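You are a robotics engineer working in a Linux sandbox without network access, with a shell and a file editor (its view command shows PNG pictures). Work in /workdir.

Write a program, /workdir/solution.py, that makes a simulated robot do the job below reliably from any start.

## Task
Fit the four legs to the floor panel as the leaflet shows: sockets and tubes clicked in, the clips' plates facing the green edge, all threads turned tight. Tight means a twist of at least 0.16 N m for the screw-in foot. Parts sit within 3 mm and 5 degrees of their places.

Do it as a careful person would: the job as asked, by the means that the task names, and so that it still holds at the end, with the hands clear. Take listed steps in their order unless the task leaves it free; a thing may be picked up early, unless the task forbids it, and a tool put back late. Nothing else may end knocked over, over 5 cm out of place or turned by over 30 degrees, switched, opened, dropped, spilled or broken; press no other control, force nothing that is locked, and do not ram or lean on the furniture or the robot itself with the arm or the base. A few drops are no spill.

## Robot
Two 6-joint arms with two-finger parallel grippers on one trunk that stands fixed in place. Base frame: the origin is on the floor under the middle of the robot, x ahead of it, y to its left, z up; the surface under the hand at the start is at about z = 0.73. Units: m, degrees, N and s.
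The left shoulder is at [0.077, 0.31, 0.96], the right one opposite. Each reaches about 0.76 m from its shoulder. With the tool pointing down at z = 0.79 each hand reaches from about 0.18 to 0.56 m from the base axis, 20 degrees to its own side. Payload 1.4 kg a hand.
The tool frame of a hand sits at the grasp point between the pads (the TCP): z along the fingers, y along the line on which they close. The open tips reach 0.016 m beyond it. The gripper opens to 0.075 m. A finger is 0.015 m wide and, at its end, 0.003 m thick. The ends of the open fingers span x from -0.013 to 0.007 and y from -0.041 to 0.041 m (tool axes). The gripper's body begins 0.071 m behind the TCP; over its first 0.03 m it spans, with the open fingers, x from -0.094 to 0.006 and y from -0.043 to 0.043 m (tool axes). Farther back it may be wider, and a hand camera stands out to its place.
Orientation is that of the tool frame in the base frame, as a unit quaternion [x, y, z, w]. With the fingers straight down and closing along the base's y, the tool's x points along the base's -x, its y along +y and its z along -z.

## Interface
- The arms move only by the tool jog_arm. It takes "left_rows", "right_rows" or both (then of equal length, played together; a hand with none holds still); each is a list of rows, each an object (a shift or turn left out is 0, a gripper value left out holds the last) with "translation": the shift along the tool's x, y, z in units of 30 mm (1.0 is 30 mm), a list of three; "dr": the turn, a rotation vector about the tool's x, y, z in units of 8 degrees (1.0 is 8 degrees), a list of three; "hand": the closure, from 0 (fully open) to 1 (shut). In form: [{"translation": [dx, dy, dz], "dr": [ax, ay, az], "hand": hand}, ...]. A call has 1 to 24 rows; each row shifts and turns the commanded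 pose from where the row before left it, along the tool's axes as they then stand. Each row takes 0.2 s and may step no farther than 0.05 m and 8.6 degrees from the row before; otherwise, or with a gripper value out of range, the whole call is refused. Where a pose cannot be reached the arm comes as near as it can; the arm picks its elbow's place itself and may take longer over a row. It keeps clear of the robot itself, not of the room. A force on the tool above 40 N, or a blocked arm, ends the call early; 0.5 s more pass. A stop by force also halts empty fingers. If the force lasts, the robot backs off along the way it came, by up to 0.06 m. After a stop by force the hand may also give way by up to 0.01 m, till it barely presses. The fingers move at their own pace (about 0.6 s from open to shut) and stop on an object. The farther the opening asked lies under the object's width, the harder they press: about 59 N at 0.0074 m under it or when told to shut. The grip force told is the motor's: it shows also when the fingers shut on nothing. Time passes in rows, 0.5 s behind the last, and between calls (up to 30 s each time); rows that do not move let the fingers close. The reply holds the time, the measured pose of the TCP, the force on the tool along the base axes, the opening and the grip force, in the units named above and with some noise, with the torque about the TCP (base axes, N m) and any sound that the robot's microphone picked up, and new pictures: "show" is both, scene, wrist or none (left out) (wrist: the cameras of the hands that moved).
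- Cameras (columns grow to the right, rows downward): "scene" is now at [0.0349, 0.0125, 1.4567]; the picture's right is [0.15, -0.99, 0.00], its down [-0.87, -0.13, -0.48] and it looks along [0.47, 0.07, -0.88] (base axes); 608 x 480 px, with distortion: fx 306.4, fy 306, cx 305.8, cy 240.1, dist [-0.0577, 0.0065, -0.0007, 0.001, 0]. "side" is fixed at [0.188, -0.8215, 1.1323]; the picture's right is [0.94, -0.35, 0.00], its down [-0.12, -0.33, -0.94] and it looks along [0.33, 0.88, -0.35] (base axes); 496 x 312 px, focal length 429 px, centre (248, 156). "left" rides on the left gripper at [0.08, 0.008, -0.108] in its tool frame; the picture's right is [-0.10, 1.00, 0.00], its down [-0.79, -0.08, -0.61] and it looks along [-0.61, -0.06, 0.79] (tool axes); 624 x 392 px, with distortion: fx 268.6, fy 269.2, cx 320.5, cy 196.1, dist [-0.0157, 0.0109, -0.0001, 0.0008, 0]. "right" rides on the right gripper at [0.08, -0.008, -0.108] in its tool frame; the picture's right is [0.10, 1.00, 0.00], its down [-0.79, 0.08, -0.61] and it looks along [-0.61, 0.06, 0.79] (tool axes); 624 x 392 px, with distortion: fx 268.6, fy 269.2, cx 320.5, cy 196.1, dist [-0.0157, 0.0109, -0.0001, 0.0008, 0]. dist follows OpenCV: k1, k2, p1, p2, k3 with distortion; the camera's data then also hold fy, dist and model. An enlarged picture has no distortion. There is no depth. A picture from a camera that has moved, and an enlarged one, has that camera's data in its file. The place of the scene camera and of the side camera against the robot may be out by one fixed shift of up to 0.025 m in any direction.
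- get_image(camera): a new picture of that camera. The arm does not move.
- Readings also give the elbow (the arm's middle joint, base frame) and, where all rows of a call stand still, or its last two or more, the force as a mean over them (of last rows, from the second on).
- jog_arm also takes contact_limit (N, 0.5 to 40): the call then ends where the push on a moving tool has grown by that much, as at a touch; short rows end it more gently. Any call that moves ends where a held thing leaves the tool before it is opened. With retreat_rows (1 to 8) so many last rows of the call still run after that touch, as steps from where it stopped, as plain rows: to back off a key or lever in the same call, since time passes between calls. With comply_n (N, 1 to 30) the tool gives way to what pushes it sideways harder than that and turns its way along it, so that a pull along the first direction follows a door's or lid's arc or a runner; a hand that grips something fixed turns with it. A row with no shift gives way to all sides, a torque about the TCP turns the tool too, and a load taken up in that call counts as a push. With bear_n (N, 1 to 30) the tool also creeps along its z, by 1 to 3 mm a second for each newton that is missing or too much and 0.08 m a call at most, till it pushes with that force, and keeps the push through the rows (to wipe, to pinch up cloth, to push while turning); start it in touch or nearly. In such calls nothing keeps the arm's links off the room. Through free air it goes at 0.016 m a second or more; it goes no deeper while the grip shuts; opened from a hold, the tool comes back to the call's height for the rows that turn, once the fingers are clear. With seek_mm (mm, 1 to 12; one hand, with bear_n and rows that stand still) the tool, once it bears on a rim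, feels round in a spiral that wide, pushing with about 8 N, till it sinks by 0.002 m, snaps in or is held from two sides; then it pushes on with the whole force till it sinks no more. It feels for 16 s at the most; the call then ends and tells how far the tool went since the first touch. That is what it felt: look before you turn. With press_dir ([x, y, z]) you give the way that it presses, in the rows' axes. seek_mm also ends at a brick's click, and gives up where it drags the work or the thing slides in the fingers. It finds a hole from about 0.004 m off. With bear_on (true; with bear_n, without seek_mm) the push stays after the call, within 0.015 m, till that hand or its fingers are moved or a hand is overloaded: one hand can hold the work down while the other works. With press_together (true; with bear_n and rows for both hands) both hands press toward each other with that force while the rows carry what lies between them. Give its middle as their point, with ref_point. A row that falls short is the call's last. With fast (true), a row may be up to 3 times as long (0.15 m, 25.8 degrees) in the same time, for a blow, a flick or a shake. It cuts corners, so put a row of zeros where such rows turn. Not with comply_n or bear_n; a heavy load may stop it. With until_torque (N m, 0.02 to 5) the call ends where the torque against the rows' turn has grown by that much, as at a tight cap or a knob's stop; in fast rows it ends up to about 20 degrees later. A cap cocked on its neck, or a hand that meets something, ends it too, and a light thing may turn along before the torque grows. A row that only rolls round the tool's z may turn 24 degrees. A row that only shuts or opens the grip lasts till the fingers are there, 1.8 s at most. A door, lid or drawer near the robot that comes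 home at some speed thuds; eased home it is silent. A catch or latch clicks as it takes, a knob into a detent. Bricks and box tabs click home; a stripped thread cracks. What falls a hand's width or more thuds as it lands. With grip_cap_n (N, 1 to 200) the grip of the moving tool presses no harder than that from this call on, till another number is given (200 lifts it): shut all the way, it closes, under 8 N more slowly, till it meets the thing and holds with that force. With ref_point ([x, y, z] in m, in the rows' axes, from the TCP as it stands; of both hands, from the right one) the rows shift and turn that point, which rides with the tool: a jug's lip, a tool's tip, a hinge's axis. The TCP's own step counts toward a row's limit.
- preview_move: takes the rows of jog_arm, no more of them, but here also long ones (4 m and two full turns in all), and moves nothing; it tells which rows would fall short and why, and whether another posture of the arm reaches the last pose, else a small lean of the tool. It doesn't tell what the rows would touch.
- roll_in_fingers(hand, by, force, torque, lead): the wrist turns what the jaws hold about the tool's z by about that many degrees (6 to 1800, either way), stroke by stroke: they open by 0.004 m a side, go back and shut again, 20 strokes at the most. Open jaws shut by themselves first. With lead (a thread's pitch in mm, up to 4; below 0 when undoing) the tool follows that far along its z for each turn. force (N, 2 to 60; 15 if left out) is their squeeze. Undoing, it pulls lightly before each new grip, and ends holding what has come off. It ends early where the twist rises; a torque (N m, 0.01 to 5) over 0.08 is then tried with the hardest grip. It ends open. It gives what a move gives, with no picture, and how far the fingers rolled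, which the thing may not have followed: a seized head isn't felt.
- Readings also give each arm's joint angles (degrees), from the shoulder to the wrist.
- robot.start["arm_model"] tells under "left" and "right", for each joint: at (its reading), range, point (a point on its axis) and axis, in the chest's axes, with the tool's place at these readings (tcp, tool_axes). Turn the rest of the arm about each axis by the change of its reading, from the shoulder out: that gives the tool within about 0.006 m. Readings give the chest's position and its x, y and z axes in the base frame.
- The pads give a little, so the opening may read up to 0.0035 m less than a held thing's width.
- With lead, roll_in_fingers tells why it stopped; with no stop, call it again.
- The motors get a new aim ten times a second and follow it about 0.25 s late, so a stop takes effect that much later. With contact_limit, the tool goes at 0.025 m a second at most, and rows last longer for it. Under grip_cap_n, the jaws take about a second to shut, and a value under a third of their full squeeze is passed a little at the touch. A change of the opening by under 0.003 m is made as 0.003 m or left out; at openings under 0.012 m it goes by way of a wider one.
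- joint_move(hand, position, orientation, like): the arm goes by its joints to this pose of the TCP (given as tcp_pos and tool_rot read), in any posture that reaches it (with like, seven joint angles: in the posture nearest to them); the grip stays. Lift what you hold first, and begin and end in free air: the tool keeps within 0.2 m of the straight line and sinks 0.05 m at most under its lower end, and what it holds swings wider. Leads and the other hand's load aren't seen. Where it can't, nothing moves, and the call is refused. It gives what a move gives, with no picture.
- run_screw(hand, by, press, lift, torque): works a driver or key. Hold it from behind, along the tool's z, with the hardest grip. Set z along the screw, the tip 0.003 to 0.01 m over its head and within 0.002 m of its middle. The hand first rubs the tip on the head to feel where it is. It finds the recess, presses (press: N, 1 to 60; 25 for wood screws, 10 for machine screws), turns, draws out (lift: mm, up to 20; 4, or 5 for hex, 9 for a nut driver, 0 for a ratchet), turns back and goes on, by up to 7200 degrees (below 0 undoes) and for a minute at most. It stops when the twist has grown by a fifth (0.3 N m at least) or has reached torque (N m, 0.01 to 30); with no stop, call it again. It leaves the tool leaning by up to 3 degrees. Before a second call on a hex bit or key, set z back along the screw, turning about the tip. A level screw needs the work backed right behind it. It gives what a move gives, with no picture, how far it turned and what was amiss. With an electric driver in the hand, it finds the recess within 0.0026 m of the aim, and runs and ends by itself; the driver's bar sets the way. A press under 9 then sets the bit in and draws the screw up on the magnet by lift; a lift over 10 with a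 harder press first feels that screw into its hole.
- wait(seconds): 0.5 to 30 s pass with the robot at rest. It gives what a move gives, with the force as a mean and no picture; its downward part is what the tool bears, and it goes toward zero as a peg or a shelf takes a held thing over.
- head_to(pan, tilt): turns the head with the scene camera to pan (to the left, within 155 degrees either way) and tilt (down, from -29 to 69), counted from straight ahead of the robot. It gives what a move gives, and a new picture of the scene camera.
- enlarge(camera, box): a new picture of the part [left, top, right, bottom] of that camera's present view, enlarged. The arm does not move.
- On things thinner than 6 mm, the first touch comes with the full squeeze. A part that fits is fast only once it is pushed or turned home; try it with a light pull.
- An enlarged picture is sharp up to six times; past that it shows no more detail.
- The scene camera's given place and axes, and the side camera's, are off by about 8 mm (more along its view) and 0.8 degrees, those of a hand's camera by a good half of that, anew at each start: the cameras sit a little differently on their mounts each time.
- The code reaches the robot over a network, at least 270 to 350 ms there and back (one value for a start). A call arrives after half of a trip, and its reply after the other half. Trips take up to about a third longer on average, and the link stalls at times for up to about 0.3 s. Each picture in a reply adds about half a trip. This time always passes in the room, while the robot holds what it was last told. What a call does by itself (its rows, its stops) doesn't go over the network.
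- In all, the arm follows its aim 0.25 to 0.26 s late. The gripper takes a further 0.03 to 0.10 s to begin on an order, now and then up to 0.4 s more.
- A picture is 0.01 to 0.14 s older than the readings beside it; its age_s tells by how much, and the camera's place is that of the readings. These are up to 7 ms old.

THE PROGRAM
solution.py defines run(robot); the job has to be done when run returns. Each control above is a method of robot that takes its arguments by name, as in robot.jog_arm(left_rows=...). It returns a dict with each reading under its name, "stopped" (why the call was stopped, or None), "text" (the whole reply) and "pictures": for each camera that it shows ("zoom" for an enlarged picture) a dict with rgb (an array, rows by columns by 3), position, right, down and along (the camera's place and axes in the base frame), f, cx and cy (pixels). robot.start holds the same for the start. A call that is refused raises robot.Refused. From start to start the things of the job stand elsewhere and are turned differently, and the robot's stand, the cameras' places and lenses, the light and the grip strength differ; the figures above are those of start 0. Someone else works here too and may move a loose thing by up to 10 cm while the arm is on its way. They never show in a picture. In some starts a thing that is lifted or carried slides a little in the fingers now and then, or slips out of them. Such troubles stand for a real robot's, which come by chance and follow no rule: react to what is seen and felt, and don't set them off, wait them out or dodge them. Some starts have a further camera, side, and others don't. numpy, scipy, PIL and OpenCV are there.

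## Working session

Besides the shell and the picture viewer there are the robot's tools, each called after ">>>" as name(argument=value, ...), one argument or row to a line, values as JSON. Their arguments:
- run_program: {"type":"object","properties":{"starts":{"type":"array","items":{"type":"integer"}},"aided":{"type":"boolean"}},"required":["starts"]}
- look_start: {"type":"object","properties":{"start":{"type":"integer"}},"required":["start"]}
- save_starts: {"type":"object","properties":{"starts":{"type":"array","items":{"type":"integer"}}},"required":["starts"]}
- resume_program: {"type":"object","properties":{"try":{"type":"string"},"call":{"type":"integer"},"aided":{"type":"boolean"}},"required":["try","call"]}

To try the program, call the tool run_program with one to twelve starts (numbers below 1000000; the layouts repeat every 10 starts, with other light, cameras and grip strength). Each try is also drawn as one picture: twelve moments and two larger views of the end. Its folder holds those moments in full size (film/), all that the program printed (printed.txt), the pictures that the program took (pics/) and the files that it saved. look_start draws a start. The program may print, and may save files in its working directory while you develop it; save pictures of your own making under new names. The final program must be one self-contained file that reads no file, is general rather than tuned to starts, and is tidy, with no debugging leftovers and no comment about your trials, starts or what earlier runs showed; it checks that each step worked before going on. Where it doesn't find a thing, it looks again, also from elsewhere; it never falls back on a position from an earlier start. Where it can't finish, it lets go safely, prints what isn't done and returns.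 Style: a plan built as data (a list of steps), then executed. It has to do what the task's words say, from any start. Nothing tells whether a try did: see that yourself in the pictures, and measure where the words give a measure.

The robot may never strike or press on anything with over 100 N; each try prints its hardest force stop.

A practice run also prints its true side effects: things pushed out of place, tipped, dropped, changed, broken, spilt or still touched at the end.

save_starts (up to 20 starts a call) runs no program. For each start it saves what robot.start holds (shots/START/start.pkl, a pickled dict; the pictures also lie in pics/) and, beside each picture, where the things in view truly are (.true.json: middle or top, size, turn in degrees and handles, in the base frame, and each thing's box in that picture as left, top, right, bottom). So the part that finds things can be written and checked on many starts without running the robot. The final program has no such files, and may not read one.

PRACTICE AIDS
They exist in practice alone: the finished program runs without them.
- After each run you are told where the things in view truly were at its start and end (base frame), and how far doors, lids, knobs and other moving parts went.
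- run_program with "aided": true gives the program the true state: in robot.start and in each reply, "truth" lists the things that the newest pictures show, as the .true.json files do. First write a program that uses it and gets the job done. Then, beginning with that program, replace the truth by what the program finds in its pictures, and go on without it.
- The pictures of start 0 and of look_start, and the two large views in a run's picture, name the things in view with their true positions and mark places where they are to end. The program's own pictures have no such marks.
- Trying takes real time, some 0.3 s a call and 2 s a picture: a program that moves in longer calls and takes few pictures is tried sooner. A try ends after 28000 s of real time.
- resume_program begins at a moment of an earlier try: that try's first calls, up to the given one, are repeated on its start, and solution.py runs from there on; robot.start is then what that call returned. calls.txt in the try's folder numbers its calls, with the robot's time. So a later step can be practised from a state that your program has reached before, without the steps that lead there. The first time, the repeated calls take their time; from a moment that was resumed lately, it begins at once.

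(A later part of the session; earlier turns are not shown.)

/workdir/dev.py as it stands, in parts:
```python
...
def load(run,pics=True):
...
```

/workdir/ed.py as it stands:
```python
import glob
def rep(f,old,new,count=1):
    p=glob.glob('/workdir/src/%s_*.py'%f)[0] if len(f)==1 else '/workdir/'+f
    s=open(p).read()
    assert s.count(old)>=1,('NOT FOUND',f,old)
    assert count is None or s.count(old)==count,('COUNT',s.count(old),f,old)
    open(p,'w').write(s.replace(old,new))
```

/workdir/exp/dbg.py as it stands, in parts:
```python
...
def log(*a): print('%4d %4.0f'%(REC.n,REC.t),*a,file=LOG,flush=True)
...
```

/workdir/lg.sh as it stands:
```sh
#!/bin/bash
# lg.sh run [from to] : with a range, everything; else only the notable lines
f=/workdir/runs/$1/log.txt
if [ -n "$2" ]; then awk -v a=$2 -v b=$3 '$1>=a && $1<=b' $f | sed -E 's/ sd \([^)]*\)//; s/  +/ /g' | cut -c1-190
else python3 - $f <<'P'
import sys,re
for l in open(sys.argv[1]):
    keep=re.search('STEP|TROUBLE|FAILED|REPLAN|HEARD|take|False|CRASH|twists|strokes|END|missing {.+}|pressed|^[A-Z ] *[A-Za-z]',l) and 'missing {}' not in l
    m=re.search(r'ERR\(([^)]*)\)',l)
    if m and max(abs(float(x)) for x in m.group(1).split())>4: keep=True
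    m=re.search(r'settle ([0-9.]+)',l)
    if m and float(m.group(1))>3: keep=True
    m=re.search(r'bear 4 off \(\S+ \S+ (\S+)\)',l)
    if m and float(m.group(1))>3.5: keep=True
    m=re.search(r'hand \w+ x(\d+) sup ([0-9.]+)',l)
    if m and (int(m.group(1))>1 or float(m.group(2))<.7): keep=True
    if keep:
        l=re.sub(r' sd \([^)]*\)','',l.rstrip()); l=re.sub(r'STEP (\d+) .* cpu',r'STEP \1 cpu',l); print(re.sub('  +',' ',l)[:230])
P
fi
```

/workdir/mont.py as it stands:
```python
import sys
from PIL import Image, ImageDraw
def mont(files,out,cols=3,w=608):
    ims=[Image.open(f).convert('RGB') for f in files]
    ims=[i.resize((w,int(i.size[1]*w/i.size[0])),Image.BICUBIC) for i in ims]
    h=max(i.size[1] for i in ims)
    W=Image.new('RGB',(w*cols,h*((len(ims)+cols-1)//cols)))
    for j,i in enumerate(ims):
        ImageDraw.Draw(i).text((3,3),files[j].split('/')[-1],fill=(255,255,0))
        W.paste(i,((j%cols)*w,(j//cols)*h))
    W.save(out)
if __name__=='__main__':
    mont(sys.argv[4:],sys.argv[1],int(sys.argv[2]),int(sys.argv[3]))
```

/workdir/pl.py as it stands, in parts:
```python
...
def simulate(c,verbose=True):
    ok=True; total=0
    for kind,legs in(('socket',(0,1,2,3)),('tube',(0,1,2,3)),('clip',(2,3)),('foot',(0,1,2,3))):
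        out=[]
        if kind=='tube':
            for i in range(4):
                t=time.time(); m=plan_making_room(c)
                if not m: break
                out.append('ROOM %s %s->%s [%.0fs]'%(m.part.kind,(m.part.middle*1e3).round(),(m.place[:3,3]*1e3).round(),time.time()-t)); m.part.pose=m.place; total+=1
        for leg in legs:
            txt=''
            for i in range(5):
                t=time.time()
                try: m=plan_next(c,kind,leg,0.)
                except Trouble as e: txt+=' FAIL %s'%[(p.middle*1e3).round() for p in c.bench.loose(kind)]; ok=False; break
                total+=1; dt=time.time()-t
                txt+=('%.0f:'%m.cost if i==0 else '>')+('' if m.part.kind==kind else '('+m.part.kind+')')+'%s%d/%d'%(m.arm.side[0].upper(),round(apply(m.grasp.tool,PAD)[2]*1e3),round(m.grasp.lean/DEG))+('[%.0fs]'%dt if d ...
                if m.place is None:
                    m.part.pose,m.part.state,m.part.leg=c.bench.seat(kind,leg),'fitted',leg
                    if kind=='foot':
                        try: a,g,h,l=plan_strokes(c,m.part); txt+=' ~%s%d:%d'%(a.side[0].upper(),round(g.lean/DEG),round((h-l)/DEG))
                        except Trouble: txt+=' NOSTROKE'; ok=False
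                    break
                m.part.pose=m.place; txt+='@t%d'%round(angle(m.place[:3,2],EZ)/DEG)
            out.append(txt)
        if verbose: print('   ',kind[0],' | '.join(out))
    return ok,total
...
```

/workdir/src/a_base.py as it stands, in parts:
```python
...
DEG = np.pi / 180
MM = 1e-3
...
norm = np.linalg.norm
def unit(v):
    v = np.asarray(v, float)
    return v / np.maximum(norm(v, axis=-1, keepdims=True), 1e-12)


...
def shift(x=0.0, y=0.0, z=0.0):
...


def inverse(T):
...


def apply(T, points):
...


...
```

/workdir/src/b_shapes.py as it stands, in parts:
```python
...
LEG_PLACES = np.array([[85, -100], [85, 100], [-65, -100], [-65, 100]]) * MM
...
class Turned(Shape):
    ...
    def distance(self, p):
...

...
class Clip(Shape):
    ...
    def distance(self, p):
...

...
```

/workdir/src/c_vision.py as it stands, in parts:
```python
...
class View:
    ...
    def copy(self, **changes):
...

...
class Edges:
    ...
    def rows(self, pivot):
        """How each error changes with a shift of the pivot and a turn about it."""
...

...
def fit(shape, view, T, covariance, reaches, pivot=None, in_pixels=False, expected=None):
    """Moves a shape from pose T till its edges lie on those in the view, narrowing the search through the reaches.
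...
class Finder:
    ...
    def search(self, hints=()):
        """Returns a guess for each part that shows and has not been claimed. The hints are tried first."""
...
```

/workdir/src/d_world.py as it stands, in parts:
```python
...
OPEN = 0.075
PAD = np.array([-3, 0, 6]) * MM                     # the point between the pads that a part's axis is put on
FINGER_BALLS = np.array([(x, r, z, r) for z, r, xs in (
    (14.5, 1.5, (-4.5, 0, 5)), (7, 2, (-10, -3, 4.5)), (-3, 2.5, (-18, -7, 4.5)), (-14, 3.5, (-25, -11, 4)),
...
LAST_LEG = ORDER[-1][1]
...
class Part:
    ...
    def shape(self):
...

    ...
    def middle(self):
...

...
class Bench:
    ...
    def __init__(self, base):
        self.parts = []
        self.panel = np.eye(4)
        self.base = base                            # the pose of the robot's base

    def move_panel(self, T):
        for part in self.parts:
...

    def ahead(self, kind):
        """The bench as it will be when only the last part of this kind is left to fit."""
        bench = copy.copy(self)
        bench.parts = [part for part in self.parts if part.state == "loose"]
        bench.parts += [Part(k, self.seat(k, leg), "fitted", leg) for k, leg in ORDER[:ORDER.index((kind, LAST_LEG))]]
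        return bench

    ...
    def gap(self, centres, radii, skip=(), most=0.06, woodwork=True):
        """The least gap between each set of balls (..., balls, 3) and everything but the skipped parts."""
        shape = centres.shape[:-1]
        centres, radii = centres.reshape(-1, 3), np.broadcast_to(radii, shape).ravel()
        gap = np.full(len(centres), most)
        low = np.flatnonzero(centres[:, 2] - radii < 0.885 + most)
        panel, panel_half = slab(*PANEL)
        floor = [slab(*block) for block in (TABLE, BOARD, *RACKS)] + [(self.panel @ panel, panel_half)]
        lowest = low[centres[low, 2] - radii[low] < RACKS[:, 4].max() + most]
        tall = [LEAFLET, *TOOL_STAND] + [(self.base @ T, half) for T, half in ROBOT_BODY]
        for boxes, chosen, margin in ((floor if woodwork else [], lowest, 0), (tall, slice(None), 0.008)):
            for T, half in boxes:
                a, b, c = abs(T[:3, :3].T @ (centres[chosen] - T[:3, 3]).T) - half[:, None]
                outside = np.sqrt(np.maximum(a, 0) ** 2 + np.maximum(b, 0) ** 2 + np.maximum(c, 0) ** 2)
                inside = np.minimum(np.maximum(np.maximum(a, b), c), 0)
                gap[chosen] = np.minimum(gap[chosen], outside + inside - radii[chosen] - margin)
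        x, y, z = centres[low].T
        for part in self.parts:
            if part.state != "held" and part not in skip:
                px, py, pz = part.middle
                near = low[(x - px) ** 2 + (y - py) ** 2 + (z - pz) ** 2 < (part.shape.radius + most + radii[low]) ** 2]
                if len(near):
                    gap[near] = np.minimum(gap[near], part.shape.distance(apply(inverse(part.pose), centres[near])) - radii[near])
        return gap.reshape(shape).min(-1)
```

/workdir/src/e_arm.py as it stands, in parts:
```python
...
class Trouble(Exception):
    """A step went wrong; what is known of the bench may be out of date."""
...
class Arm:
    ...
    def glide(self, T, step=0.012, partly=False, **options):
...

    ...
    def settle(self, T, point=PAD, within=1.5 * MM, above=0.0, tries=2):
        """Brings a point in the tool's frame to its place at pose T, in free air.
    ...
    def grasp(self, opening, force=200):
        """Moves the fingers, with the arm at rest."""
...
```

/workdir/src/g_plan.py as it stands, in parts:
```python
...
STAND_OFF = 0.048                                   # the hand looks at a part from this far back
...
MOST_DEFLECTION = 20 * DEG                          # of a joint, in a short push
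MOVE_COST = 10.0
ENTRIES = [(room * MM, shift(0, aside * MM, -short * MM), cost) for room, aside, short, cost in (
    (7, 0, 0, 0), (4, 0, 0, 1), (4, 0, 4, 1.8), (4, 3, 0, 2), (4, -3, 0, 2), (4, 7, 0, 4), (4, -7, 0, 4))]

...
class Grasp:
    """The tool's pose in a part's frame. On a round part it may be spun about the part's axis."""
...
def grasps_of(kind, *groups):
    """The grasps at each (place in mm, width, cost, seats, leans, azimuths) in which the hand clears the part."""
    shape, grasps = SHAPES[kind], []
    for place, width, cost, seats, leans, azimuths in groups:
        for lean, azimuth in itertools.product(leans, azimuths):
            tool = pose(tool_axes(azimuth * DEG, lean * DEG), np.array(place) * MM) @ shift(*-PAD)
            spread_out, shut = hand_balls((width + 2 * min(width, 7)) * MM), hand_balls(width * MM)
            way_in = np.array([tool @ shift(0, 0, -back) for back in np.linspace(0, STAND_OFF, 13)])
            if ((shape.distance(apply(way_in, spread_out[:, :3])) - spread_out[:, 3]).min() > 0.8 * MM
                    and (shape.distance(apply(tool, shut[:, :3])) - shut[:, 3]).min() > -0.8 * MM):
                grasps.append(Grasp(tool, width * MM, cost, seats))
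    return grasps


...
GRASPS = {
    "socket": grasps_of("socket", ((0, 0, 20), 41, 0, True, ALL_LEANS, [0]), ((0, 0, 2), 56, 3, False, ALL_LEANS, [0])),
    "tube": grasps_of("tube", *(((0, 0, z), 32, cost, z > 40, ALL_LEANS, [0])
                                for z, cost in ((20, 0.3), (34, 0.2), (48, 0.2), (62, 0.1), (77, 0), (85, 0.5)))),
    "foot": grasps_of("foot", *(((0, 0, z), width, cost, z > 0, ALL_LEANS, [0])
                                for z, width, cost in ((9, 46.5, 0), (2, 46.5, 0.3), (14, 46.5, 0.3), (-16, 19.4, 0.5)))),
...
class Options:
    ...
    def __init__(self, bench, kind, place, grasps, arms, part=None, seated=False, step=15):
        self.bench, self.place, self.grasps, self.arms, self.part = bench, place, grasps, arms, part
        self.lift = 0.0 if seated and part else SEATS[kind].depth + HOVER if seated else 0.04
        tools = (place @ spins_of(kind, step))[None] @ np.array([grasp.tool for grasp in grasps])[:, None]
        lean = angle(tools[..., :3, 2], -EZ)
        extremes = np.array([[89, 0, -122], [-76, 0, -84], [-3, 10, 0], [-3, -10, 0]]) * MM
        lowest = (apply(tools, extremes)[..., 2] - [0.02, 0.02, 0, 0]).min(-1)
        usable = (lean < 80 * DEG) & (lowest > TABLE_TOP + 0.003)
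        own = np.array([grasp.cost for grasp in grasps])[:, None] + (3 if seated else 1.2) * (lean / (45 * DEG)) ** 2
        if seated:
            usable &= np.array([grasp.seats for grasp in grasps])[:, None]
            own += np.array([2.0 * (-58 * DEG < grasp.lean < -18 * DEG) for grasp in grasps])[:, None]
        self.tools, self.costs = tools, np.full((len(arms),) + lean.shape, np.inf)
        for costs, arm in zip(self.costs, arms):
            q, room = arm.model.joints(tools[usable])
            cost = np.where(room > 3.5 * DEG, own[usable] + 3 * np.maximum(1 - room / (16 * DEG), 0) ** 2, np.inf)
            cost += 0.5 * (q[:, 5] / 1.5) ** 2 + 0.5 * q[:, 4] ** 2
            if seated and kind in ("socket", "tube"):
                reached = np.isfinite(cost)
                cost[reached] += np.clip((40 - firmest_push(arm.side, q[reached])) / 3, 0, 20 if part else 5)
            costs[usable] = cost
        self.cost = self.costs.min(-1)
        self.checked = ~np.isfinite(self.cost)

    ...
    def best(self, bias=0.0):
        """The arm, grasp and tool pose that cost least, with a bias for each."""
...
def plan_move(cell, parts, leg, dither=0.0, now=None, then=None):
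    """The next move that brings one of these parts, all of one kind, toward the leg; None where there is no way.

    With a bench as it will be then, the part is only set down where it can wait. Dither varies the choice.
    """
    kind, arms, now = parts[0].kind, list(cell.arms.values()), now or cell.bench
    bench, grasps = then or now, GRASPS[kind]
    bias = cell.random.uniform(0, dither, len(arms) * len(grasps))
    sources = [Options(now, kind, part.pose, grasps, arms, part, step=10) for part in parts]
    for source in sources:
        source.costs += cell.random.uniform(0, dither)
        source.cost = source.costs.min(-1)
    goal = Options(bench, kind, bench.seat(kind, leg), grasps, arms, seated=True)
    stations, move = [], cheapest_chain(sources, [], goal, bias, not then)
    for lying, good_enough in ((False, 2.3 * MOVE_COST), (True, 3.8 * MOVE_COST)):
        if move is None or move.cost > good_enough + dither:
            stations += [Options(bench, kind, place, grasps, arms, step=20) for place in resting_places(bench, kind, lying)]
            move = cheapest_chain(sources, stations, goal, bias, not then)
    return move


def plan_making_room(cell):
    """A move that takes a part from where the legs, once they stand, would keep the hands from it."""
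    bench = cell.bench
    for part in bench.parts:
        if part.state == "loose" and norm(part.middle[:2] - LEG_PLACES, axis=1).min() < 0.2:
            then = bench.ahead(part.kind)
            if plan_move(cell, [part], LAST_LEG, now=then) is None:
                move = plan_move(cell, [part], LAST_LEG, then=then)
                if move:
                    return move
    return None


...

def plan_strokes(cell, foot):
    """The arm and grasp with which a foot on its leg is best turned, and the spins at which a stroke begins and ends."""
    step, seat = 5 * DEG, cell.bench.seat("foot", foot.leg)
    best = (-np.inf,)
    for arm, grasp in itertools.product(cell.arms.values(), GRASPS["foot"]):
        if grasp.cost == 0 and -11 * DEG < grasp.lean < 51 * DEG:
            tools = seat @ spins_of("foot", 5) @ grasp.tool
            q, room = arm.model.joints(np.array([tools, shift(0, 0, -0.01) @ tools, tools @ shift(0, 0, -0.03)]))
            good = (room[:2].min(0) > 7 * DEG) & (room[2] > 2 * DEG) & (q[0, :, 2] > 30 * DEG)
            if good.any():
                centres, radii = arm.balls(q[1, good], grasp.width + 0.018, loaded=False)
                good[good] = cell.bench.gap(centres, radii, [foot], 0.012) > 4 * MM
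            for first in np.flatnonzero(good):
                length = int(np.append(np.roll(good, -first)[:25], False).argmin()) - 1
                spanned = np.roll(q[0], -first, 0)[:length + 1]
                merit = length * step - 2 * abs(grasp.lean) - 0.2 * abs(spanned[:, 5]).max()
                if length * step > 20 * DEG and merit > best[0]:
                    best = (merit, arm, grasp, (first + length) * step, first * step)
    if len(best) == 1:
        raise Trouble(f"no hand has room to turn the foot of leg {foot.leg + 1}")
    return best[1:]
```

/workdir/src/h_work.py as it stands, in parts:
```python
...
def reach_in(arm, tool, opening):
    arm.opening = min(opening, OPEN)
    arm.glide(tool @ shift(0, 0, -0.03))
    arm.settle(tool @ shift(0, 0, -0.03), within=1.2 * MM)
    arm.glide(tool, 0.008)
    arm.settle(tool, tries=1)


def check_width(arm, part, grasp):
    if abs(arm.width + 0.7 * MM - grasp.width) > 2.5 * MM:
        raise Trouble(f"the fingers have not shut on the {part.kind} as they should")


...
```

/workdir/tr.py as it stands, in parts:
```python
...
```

```bash
cd /workdir; cat > l.sh <<'E'
#!/bin/bash
# l.sh run start from to
./lg.sh $1_start$2 $3 $4 | grep -vE "seated|found|missing \{\}" | cut -c1-165; echo
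E
chmod +x l.sh; f(){ ./l.sh 024 "$@"; }; f 41 230 246; f 42 204 216; f 43 280 296; f 45 368 392; f 45 760 771;  f 45 786 792; f 45 808 814; f 45 828 840
```

```text
 231 454 STEP 8 click in the tube of leg 3 cpu 21 rss 273
 231 454 move cost 25 to leg
 231 454 take tube (9.3 -216.5 755.3) t90 right h62 lean 70
 235 468 fix r OK x1 0.95/152 0.89/16 surprise (3.5 -0.9 1.1|0.1 -0.5 -0.1) panel (0.1 0.1) -0.0
 236 468 sight tube True x2 sup 0.88/115 o0.86 c0.87 slide 0.0 moved (0.3 -0.0 0.0|-0.1 0.0 -1.3) ERR(-0.4 -0.5 0.3) tilt 89.9/90
 241 477 shut w 0.0313 off (-0.3 -0.0 -1.2|-0.1 0.0 -0.0)
 242 479 TROUBLE Trouble('the right arm stopped: stopped in row 5 (right hand): the held thing left the tool; the commanded pose is now the measured one') send < fol

 204 411 fix r OK x1 0.77/141 0.75/6 surprise (0.7 -0.6 -0.5|-0.1 -0.2 -0.2) panel (0.4 -0.5) -0.0
 205 411 sight tube True x2 sup 0.88/126 o0.87 c0.87 slide 0.0 moved (-0.5 -0.9 1.2|0.0 0.2 0.2) ERR(-1.0 -0.5 1.3) tilt 90.4/90
 211 422 shut w 0.0308 off (-0.9 0.1 -0.4|0.1 -0.3 0.0)
 213 426 TROUBLE Trouble('the right arm stopped: stopped in row 4 (right hand): the held thing left the tool; the commanded pose is now the measured one') send < fol

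 280 579 move cost 10 to leg
 280 579 take tube (-70.9 -0.3 804.5) t0 left h77 lean 0
 285 600 fix l OK x1 0.76/192 0.97/63 surprise (0.8 1.0 0.7|0.0 -0.2 0.0) panel (0.0 -0.1) -0.0
 286 600 sight tube True x2 sup 0.86/152 o0.86 c0.84 slide 0.0 moved (0.2 0.1 -0.6|0.4 0.4 0.0) ERR(0.3 -0.2 -0.1) tilt 0.6/0
 292 610 TROUBLE Trouble('the left arm stopped: stopped in row 1 (left hand): the force on the tool passed its limit at 40 N (the readings are from after the stop); 

 370 729 fix l OK x1 0.86/252 0.94/30 surprise (1.9 0.8 -0.5|-0.2 -0.1 0.3) panel (0.2 -0.2) -0.1
 371 729 sight clip True x1 sup 0.98/116 o0.97 c0.96 slide 0.0 moved (1.6 -0.6 -1.6|-0.8 0.6 0.0) ERR(2.1 -0.6 -1.6) tilt 1.0/0 yaw -0.1/1.0
 371 729 STEP 11 slide a clip onto leg 4, its plate toward the green edge cpu 29 rss 261
 371 729 move cost 18 to leg
 371 729 take clip (134.1 413.6 748.0) t2 left h17 lean -22
 375 745 fix l OK x1 0.93/118 0.00/0 surprise (-0.7 1.5 -0.4|-0.1 -0.1 0.2) panel (0.2 -0.2) -0.1
 376 745 sight clip True x1 sup 0.86/133 o0.88 c0.74 slide 2.7 moved (0.3 -0.9 1.0|-0.0 0.0 0.9) ERR(1.3 0.7 1.0) tilt 1.8/0 yaw -108.2/252.0
 381 754 shut w 0.0406 off (1.3 -0.4 -0.1|0.1 0.3 0.0)
 382 756 TROUBLE Trouble('no clear way for the left arm') route < travel < travel_to < hover < insert < carry_out < bring < slide_on < f < execute
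 386 761 hand clip x50 sup 0.77/119 o0.89 c0.10 moved (2.0 -0.4 0.8|1.3 3.3 0.4) w 0.0406 ERR(0.0 1.7 -1.4) tilt 2.8/0 yaw -108.3/252.0
 389 769 hand clip x1 sup 0.82/120 o0.87 c0.48 moved (0.5 -0.3 -0.7|0.4 -0.7 0.3) w 0.0406 ERR(-1.3 0.6 -1.4) tilt 0.7/2 yaw -0.1/0.0
 389 769 fix l OK x1 0.95/105 0.94/30 surprise (1.3 -0.6 -0.8|0.0 -0.6 -0.2) panel (0.3 -0.1) -0.1
 392 775 bear 1 off (-1.3 -0.4 -0.1) turn 0.5 F [-1.5, -0.7, 3.8] 

 761 1567 twists 59:10 119:4 179:6 239:5 299:6 359:5 419:3 479:2 539:5 599:0 660:6 720:5 780:5 840:5 900:3 960:3 970:3 980:1 990:1 1000:-1 1010:2 1020:5 1030:0 1040:
 761 1567 STEP 15 screw in the foot of leg 4 till it is tight cpu 43 rss 319
 761 1567 move cost 16 to leg
 761 1567 take foot (-73.5 -357.8 756.0) t56 right h9 lean -40
 765 1580 fix r OK x1 0.88/259 0.67/37 surprise (-0.7 -0.7 1.3|-0.1 0.1 -0.3) panel (-0.4 -0.9) -0.4
 766 1580 sight foot True x1 sup 0.83/116 o0.76 c0.86 slide 0.0 moved (0.5 2.6 -0.8|4.4 1.6 6.5) ERR(1.4 2.7 -2.0) tilt 54.5/56
 770 1588 shut w 0.0484 off (-1.3 -0.4 0.5|0.3 -0.0 0.0)
 770 1588 twists 
 770 1588 TROUBLE Trouble('the fingers have not shut on the foot as they should') check_width < take < carry_out < bring < screw_in < f < execute

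 786 1601 head 0 58 0.73/610 0.98/106 panel (-0.9 -0.2) -0.3
 786 1601 STEP 15 screw in the foot of leg 4 till it is tight cpu 50 rss 321
 786 1601 move cost 16 to leg
 786 1601 take foot (-73.8 -356.6 756.7) t56 right h9 lean -40
 787 1616 fix r OK x1 0.86/255 0.76/40 surprise (-0.7 -0.6 0.9|-0.2 0.2 -0.3) panel (-1.2 -0.5) -0.3
 788 1616 sight foot True x1 sup 0.84/115 o0.76 c0.87 slide 1.6 moved (0.2 1.5 -0.6|3.4 1.0 5.0) ERR(0.6 1.8 -1.0) tilt 54.9/56
 791 1622 shut w 0.0484 off (0.1 0.4 -0.9|-0.1 0.0 0.2)
 791 1622 twists 
 791 1622 TROUBLE Trouble('the fingers have not shut on the foot as they should') check_width < take < carry_out < bring < screw_in < f < execute

 808 1649 fix r OK x1 0.87/252 0.79/40 surprise (-0.6 -0.4 1.0|-0.0 0.1 -0.3) panel (-1.1 -0.6) -0.3
 809 1649 sight foot True x1 sup 0.81/115 o0.73 c0.84 slide 1.7 moved (-0.4 1.7 -0.6|4.2 2.0 6.1) ERR(-0.1 2.3 -1.0) tilt 53.8/56
 813 1657 shut w 0.0484 off (-0.3 -0.0 -0.2|0.0 -0.1 -0.0)
 813 1657 twists 
 813 1657 TROUBLE Trouble('the fingers have not shut on the foot as they should') check_width < take < carry_out < bring < screw_in < f < execute

 829 1669 head 0 58 0.73/610 0.94/105 panel (-0.9 -0.2) -0.3
 829 1669 STEP 15 screw in the foot of leg 4 till it is tight cpu 62 rss 322
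 829 1669 move cost 17 to leg
 829 1669 take foot (-74.0 -355.1 756.8) t55 right h9 lean -35
 830 1684 fix r OK x1 0.79/254 0.57/40 surprise (-0.7 -0.2 0.8|-0.0 0.2 -0.2) panel (-1.1 -0.5) -0.3
 831 1684 sight foot True x32 sup 0.81/119 o0.70 c0.87 slide 1.9 moved (-1.0 1.8 -0.1|-0.5 1.1 11.5) ERR(-0.6 2.9 -0.3) tilt 54.0/56
 834 1690 shut w 0.048 off (1.0 0.4 0.4|0.1 0.2 0.2)
 838 1699 hand foot x50 sup 0.69/85 o0.79 c0.62 moved (1.3 0.4 -2.0|0.2 0.7 0.1) w 0.048 ERR(-0.0 2.1 -0.2) tilt 0.3/10
 838 1699 fix r OK x1 0.94/143 0.95/42 surprise (0.3 -0.2 0.3|-0.2 -0.5 -0.2) panel (-1.1 -0.0) -0.3
```

```bash
cd /workdir; cat > raw.py <<'E'
from dev import *
run,a,b=sys.argv[1],int(sys.argv[2]),int(sys.argv[3])
for n,nm,k,r in load(run,False):
    if a<=n<=b and nm in('jog_arm','joint_move'):
        s=k.get('hand') or ('left' if 'left_rows' in k else 'right'); rows=k.get(s+'_rows',[])
        print(n,nm[:3],s[0],len(rows),'d',np.round(np.sum([x['translation'] for x in rows],0)*30,1) if rows else '','h%.2f'%rows[-1]['hand'] if rows else '',r[s+'_tcp_pos'],r[s+'_wrist_force'],r[s+'_joint angles'],r[s+'_width'],r.get('heard') or '',(r['stopped'] or '')[:50])
E
python raw.py 024_start43 284 296; python tr.py 024_start43 0 tube,-71,0 panel,0,0; python mont.py v/a.png 2 620 runs/024_start45/dbg/0173_fix.jpg runs/024_start45/dbg/0255_fix.jpg runs/024_start45/dbg/0766_sight.jpg runs/024_start45/dbg/0838_hand.jpg
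```

```text
284 joi r 0 d   [0.1083, -0.5752, 0.9979] [-0.3, 3.4, -3.1] [-80.0, 2.3, 0.0, 97.3, 70.7, 89.9, -0.4] 0.0452  
285 jog l 24 d [ -55.2 -593.7  126.5] h0.39 [0.4005, 0.1039, 0.8873] [-6.2, 4.1, -1.2] [29.2, 38.1, 0.0, 74.6, 66.1, 88.8, 2.0] 0.0456  
287 jog l 4 d [ 6.4  1.6 23.8] h0.39 [0.4006, 0.105, 0.8683] [-1.7, 1.2, 0.6] [29.3, 39.5, 0.0, 76.8, 63.2, 89.4, 2.3] 0.0456  
288 jog l 3 d [ -3.3   5.1 -12.2] h0.39 [0.4018, 0.1083, 0.869] [-1.7, 0.4, -0.2] [29.1, 39.4, 0.0, 76.7, 63.3, 90.3, 2.2] 0.0456  
289 jog l 3 d [-2.4 -5.  -0.3] h0.39 [0.4016, 0.1058, 0.8691] [-0.1, 0.4, -0.6] [29.1, 39.4, 0.0, 76.7, 63.1, 89.4, 2.3] 0.0456  
290 jog l 6 d [ 7.3  2.3 42.3] h0.39 [0.4036, 0.1056, 0.8397] [0.7, 0.8, 2.6] [29.4, 41.6, 0.0, 79.9, 57.8, 90.2, 2.3] 0.0456  
291 jog l 3 d [ -2.    1.1 -14.4] h0.39 [0.4004, 0.1075, 0.8411] [-2.0, 1.3, -0.9] [29.3, 41.5, 0.0, 79.8, 58.8, 90.2, 2.3] 0.0456  
292 jog l 3 d [0. 0. 0.] h1.00 [0.4002, 0.1075, 0.8425] [-0.1, -0.5, -0.2] [29.3, 41.4, 0.0, 79.7, 58.9, 90.1, 2.3] 0.0296  stopped in row 1 (left hand): the force on the too
293 jog l 3 d [-2.4 -0.  -2.8] h1.00 [0.4002, 0.1075, 0.8426] [-1.9, 0.7, -0.3] [29.3, 41.4, 0.0, 79.7, 58.9, 90.1, 2.3] 0.0296  
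294 jog l 3 d [0. 0. 0.] h0.35 [0.4002, 0.1074, 0.8427] [-1.6, 0.2, -0.3] [29.3, 41.4, 0.0, 79.7, 58.9, 90.1, 2.3] 0.0488  
295 jog l 10 d [ -4.9   1.2 -60.9] h0.35 [0.4017, 0.1077, 0.8911] [1.0, 0.5, -2.7] [29.2, 38.9, 0.0, 72.6, 68.4, 90.1, 2.2] 0.0488  
296 jog l 21 d [139.5 561.3 -98.1] h0.35 [0.1085, 0.5729, 0.9998] [0.8, -0.7, 1.3] [-80.0, 2.0, 0.0, 97.2, 71.2, 89.8, 0.0] 0.0488  
tube,-71,0 272:-73 3 831 y132 t0 | 285:-71 0 804 y131 t0 | 298:-70 0 804 y131 t0
panel,0,0 0:1 0 748 y-90 t0 | 595:0 -1 748 y-90 t0 | 724:0 -1 748 y-91 t0 | 950:1 0 748 y-91 t0
```

View /workdir/v/a.png

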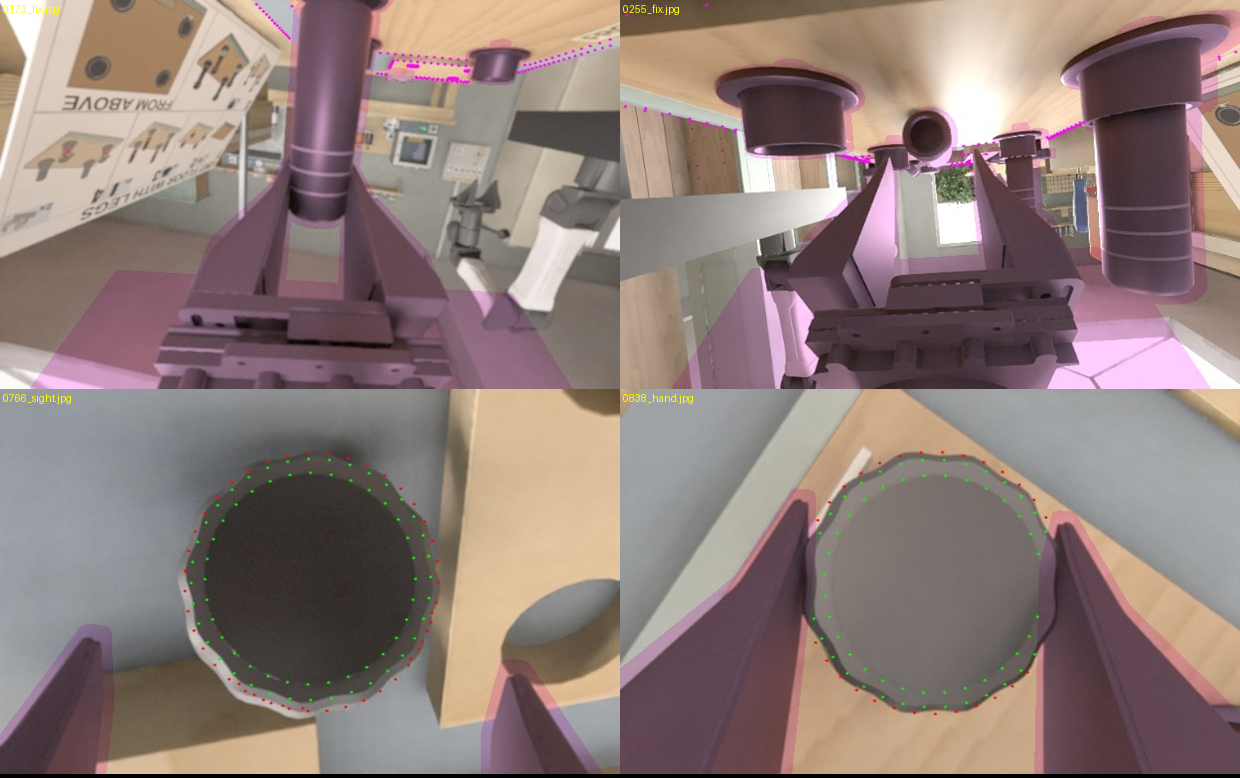

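```bash
cd /workdir; cat > t.py <<'E'
from ed import rep
# (a) end-on views
rep('g','''MOVE_COST = 10.0
''','''MOVE_COST = 10.0
END_ON_COST = {"socket": 1.0, "tube": 6.0, "foot": 5.0, "clip": 0.0}    # seen along its axis, a part hides its tilt
''')
rep('g','''                grasps.append(Grasp(tool, width * MM, cost, seats))
''','''                end_on = abs(unit(apply(tool, LENS) - shape.middle)[2]) > np.cos(19 * DEG)
                grasps.append(Grasp(tool, width * MM, cost + end_on * END_ON_COST[kind], seats))
''')
rep('d','''FINGER_BALLS =''','''LENS = np.array([80, 0, -108]) * MM                 # about where the hand's camera is
FINGER_BALLS =''')
rep('g','''            own += np.array([2.0 * (-58 * DEG < grasp.lean < -18 * DEG) for grasp in grasps])[:, None]
''','''            own += np.array([1.5 * (-58 * DEG < grasp.lean < -18 * DEG) for grasp in grasps])[:, None]
''')
# (b) second go at reaching in
rep('h','''    arm.opening = min(opening, OPEN)
    arm.glide(tool @ shift(0, 0, -0.03))
    arm.settle(tool @ shift(0, 0, -0.03), within=1.2 * MM)
    arm.glide(tool, 0.008)
    arm.settle(tool, tries=1)
''','''    """Brings the open fingers round a part. Where they catch on something, they go back and try again."""
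    arm.opening = min(opening, OPEN)
    for _ in range(3):
        arm.glide(tool @ shift(0, 0, -0.03))
        arm.settle(tool @ shift(0, 0, -0.03), within=1.2 * MM)
        arm.glide(tool, 0.008)
        if arm.settle(tool, tries=1) < 4.5 * MM:
            return
    raise Trouble(f"the {arm.side} hand does not get where it should")
''')
# (e)
rep('h','''    if abs(arm.width + 0.7 * MM - grasp.width) > 2.5 * MM:
''','''    if abs(arm.width - grasp.width) > 3.2 * MM:
''')
# (c)
rep('g','''def plan_strokes(cell, foot):''','''def plan_strokes(cell, foot, dither):''')
rep('g','''tools @ shift(0, 0, -0.03)]))
            good = (room[:2].min(0) > 7 * DEG) & (room[2] > 2 * DEG) & (q[0, :, 2] > 30 * DEG)
''','''tools @ shift(0, 0, -0.03),
                                                 tools @ shift(0, 0, -STAND_OFF)]))
            good = (room[:2].min(0) > 7 * DEG) & (room[2] > 2 * DEG) & (q[0, :, 2] > 30 * DEG)
            bias = cell.random.uniform(0, dither / 2)
''')
rep('g','''                merit = length * step - 2 * abs(grasp.lean) - 0.2 * abs(spanned[:, 5]).max()
                if length * step > 20 * DEG and merit > best[0]:
''','''                merit = length * step - 2 * abs(grasp.lean) - 0.2 * abs(spanned[:, 5]).max() + bias
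                if length * step > 20 * DEG and room[3, (first + length // 2) % len(tools)] > 2 * DEG and merit > best[0]:
''')
rep('g','''        if grasp.cost == 0 and -11''','''        if grasp.cost == 0 and -11''')
rep('h','plan_strokes(cell, foot)','plan_strokes(cell, foot, dither)')
rep('pl.py','plan_strokes(c,m.part)','plan_strokes(c,m.part,0)')
# (d)
rep('d','''        self.base = base                            # the pose of the robot's base
''','''        self.base = base                            # the pose of the robot's base
        self.berth = 0.0                            # extra room to be given to the legs
''')
rep('d','''    def ahead(self, kind):
        """The bench as it will be when only the last part of this kind is left to fit."""
        bench = copy.copy(self)
''','''    def ahead(self, kind, berth=0.0):
        """The bench as it will be when only the last part of this kind is left to fit."""
        bench = copy.copy(self)
        bench.berth = berth
''')
rep('d','''                near = low[(x - px) ** 2 + (y - py) ** 2 + (z - pz) ** 2 < (part.shape.radius + most + radii[low]) ** 2]
                if len(near):
                    gap[near] = np.minimum(gap[near], part.shape.distance(apply(inverse(part.pose), centres[near])) - radii[near])
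''','''                wide = radii + self.berth if self.berth and part.leg is not None else radii
                near = low[(x - px) ** 2 + (y - py) ** 2 + (z - pz) ** 2 < (part.shape.radius + most + wide[low]) ** 2]
                if len(near):
                    gap[near] = np.minimum(gap[near], part.shape.distance(apply(inverse(part.pose), centres[near])) - wide[near])
''')
rep('g','''    bench = cell.bench
    for part in bench.parts:
        if part.state == "loose" and norm(part.middle[:2] - LEG_PLACES, axis=1).min() < 0.2:
            then = bench.ahead(part.kind)
            if plan_move(cell, [part], LAST_LEG, now=then) is None:
                move = plan_move(cell, [part], LAST_LEG, then=then)
''','''    bench = cell.bench
    for part in bench.parts:
        if part.state == "loose" and not part.shifted and norm(part.middle[:2] - LEG_PLACES, axis=1).min() < 0.2:
            if plan_move(cell, [part], LAST_LEG, now=bench.ahead(part.kind, berth=0.015)) is None:
                move = plan_move(cell, [part], LAST_LEG, then=bench.ahead(part.kind))
''')
rep('g','''    bench, grasps = then or now, GRASPS[kind]
''','''    bench, grasps = copy.copy(then or now), GRASPS[kind]
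    bench.berth = 0.0
''')
E
python t.py; export OMP_NUM_THREADS=1 OPENBLAS_NUM_THREADS=1; (python pl.py 01234 > /tmp/p1.txt 2>&1 &) ; python pl.py 56789; sleep 8; cat /tmp/p1.txt
```

```text
load 0.4 {'socket': 80, 'tube': 258, 'foot': 162, 'clip': 156}
    s 14:L20/35 | 10:L20/15 | 11:L20/15 | 10:L20/0
    t 22:R77/70 | 34:R62/-70@t0>R48/35 | 33:R77/90@t90>R62/60 | 33:R20/100@t90>L48/-60
    c 13:L17/32 | 16:L17/-22
    f 11:R9/20 ~R20:120 | 14:R9/45 ~L15:115 | 10:R9/0 ~R0:120 | 17:R9/-60 ~L0:120
5 (True, 17) 5s
    s 12:L20/30 | 11:L20/15 | 10:L20/5 | 13:L20/35
    t ROOM clip [187.  78. 748.]->[ -3.   0. 757.] [1s] | 20:R48/60 | 27:R77/-70@t0>L77/25 | 25:R48/-60 | 25:(foot)R9/50@t0>(clip)L15/0@t0>R34/120@t90>L77/60
    c 13:L17/32 | 25:L17/22@t0>L17/32
    f 13:L9/35 ~L40:80 | 14:L9/40 ~L25:120 | 18:R14/-10 ~L5:120 | 29:R-16/-130@t93>R9/50 ~L0:120
6 (True, 21) 6s
    s 12:R20/30 | 12:L20/30 | 15:L20/35 | 10:L20/5
    t 11:R77/20 | 20:R77/50 | 32:R77/90@t90>R62/60 | 31:R20/120@t90>L77/55
    c 16:L17/46 | 30:L17/40@t0>L17/32
    f 11:R9/25 ~R25:115 | 13:R9/40 ~L40:80 | 10:R9/0 ~R0:120 | 12:R9/25 ~L5:120
7 (True, 17) 4s
    s 12:R20/30 | 11:L20/25 | 11:L20/20 | 13:L20/35
    t 23:L77/70 | 19:L48/60 | 22:R77/-60 | 26:R85/70
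    c 13:L17/32 | 26:L17/32@t0>L17/32
    f 12:R9/30 ~R35:105 | 16:R9/50 ~L35:110 | 11:R9/10 ~R0:120 | 29:R-16/-130@t93>R9/50 ~L0:120
8 (True, 16) 3s
    s 11:L20/25 | 10:L20/10 | 11:L20/-5 | 11:L20/20
    t 22:R77/70 | 25:R62/70 | 30:R34/70@t0>R77/5 | 27:L62/-100@t90>L77/45
    c 13:L17/32 | 24:L15/0@t0>L17/32
    f 12:R9/30 ~L35:110 | 12:L9/30 ~L10:120 | 10:R9/5 ~L0:120 | 14:R9/40 ~L0:120
9 (True, 17) 5s
load 0.4 {'socket': 80, 'tube': 258, 'foot': 162, 'clip': 156}
    s 12:L20/30 | 11:L20/15 | 11:L20/15 | 10:L20/-5
    t 15:R48/35 | 23:L77/-60 | 18:R48/55 | 22:R62/70
    c 13:L17/32 | 24:L17/22@t0>L17/32
    f 13:L9/35 ~L40:80 | 14:L14/20 ~L25:120 | 11:R9/25 ~L5:120 | 15:R9/45 ~L0:120
0 (True, 15) 2s
    s 12:R20/20 | 12:L20/25 | 12:L20/30 | 10:L20/0
    t 23:R77/70 | 28:R62/70 | 23:R48/-60 | 38:R20/110@t90>L77/-60
    c 14:L17/32 | 25:L15/10@t0>L17/32
    f 12:R9/25 ~R35:120 | 15:R9/45 ~L35:90 | 10:R9/0 ~R0:120 | 11:R9/20 ~L0:120
1 (True, 16) 4s
    s 18:R20/35 | 12:L20/30 | 11:L20/20 | 10:L20/0
    t 21:R77/70 | 19:L85/45 | 21:R62/70 | 38:R48/100@t90>R48/50
    c 18:L17/46 | 30:L17/46@t0>L17/32
    f 14:R9/45 ~R45:60 | 13:L9/35 ~L40:90 | 11:R9/15 ~R10:120 | 17:L14/20 ~L0:120
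2 (True, 16) 3s
    s 12:L20/30 | 11:L20/15 | 10:L20/5 | 10:L20/-5
    t 20:R62/60 | 20:L62/60 | 25:R62/-60 | 27:R34/-55@t0>L77/30
    c 15:L17/40 | 23:L15/0@t0>L17/32
    f 13:L9/35 ~L40:80 | 14:L9/40 ~L25:120 | 11:R9/15 ~L5:120 | 15:R9/45 ~L0:120
3 (True, 16) 5s
    s 12:L20/30 | 10:L20/10 | 10:L20/5 | 11:L20/-15
    t ROOM tube [179. -85. 755.]->[-70. 233. 769.] [8s] | 11:R77/25 | 15:L77/45 | 24:R48/-60 | 29:R77/-60
    c 13:L17/32 | 16:L17/32
    f 11:R9/25 ~R30:120 | 11:L9/15 ~L10:120 | 10:R9/0 ~R0:120 | 30:R-16/-140@t93>R9/55 ~L0:120
4 (True, 16) 12s
```

```bash
cd /workdir; cat > stat.py <<'E'
import re,glob,sys,collections
# outcome of each take by kind and lean
rows=[]
for f in sorted(glob.glob('runs/02[0-9]_*/log.txt')+glob.glob('runs/03*/log.txt')):
    cur=None; dest=None
    for l in open(f):
        m=re.search(r'move cost \d+ to (\S+)',l)
        if m: dest='leg' if m[1]=='leg' else 'rest'; cur=None
        m=re.search(r'take (\w+) \(.*\) t(\d+) (\w+) h(-?\d+) lean (-?\d+)',l)
        if m: cur=dict(run=f[5:-8].replace('_start','/'),n=int(l.split()[0]),kind=m[1],h=int(m[4]),lean=int(m[5]),dest=dest or 'onleg',bears=0,err=0,tr=''); rows.append(cur); dest=None
        if 'STEP' in l: cur=None
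        if cur:
            if 'bear 4' in l: cur['bears']+=1
            m=re.search(r'hand .*tilt ([\d.]+)/(\d+)',l)
            if m: cur['err']=max(cur['err'],abs(float(m[1])-int(m[2])))
            if 'TROUBLE' in l: cur['tr']='T'; cur=None
            elif 'REPLAN' in l: cur['tr']='R'; cur=None
if len(sys.argv)>1:
    for r in rows:
        if r['run']>=sys.argv[1] and (r['bears']>1 or r['tr'] or r['err']>3): print(*r.values())
else:
  for kind in('socket','tube','clip','foot'):
    d=collections.defaultdict(list)
    for r in rows:
        if r['kind']==kind and r['dest']=='leg' and r['tr']!='R': d[r['lean']].append(str(r['bears'])+r['tr'])
    print(kind,' | '.join('%d: %s'%(k,''.join(v)) for k,v in sorted(d.items())))
E
mv stat.py st.py; python st.py; python st.py 022
```

```text
socket -15: 1 | -10: 11 | -5: 111 | 0: 111111 | 5: 51111111 | 10: 111 | 15: 1112111121 | 20: 111111111 | 25: 11 | 30: 211111111111111111 | 35: 1145111221
tube -60: 111111 | -50: 16T | -45: 0T | -40: 26T521 | -35: 6T111 | 0: 110T | 5: 111 | 15: 11 | 20: 111111 | 25: 1 | 30: 3T111 | 35: 1 | 45: 1114T111 | 50: 111 | 55: 1111111 | 60: 11111 | 70: 111T11110T0T1110T10T11111
clip -22: 10T | 32: 0T1111111111111111111111111111 | 40: 0T0T | 46: 1110T1
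foot -40: 0T0T0T | -35: 11 | -15: 1 | -5: 1 | 0: 1111111 | 5: 11 | 10: 1 | 15: 1111 | 20: 111111121T | 25: 1111111 | 30: 1 | 35: 111111111 | 40: 11111 | 45: 112T1111211 | 50: 1 | 55: 1 | 60: 1 | 70: 1
022/15 74 socket 20 15 leg 2 0.3 
022/15 254 tube 77 -35 leg 0 0 R
022/15 315 tube 62 -35 leg 6 11.9 T
022/16 109 socket 20 35 leg 4 0.8 
022/16 338 clip 17 40 leg 0 0 T
022/16 362 clip 17 46 leg 1 4.0 
022/17 78 socket 20 35 leg 5 0.9 
022/17 304 tube 34 130 rest 0 0 R
022/17 306 tube 77 -45 leg 0 0 T
022/17 323 tube 34 130 rest 0 23.400000000000006 
022/17 344 tube 77 50 leg 0 0 R
022/17 349 tube 77 45 leg 4 1.0 T
022/18 202 tube 77 -40 leg 6 13.8 T
022/18 368 tube 77 70 leg 0 0 T
022/18 419 tube 77 -80 rest 0 0 R
022/18 422 tube 48 70 leg 0 9.7 T
022/34 272 tube 77 -40 leg 5 16.4 
022/34 753 foot 9 55 leg 0 0 R
024/40 160 tube 77 -40 leg 2 1.4 
024/41 231 tube 62 70 leg 0 0 T
024/42 200 tube 62 70 leg 0 0 T
024/42 318 clip 17 46 leg 0 0 T
024/42 408 foot 9 45 leg 2 6.8 
024/42 776 foot 14 20 leg 0 0 R
024/43 244 tube 34 -50 rest 0 0 T
024/43 280 tube 77 0 leg 0 0 T
024/45 81 socket 20 15 leg 2 0.5 
024/45 371 clip 17 -22 leg 0 0 T
024/45 436 foot 9 20 leg 2 0.8 
024/45 761 foot 9 -40 leg 0 0 T
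024/45 786 foot 9 -40 leg 0 0 T
024/45 807 foot 9 -40 leg 0 0 T
024/45 829 foot 9 -35 leg 1 9.7 
024/46 111 socket 20 35 leg 2 0.7000000000000002 
024/46 240 tube 48 -50 leg 6 9.1 T
024/46 480 clip 17 40 leg 0 0 T
024/47 81 socket 20 35 leg 2 0.6 
024/48 591 foot 9 20 leg 1 1.1 T
```

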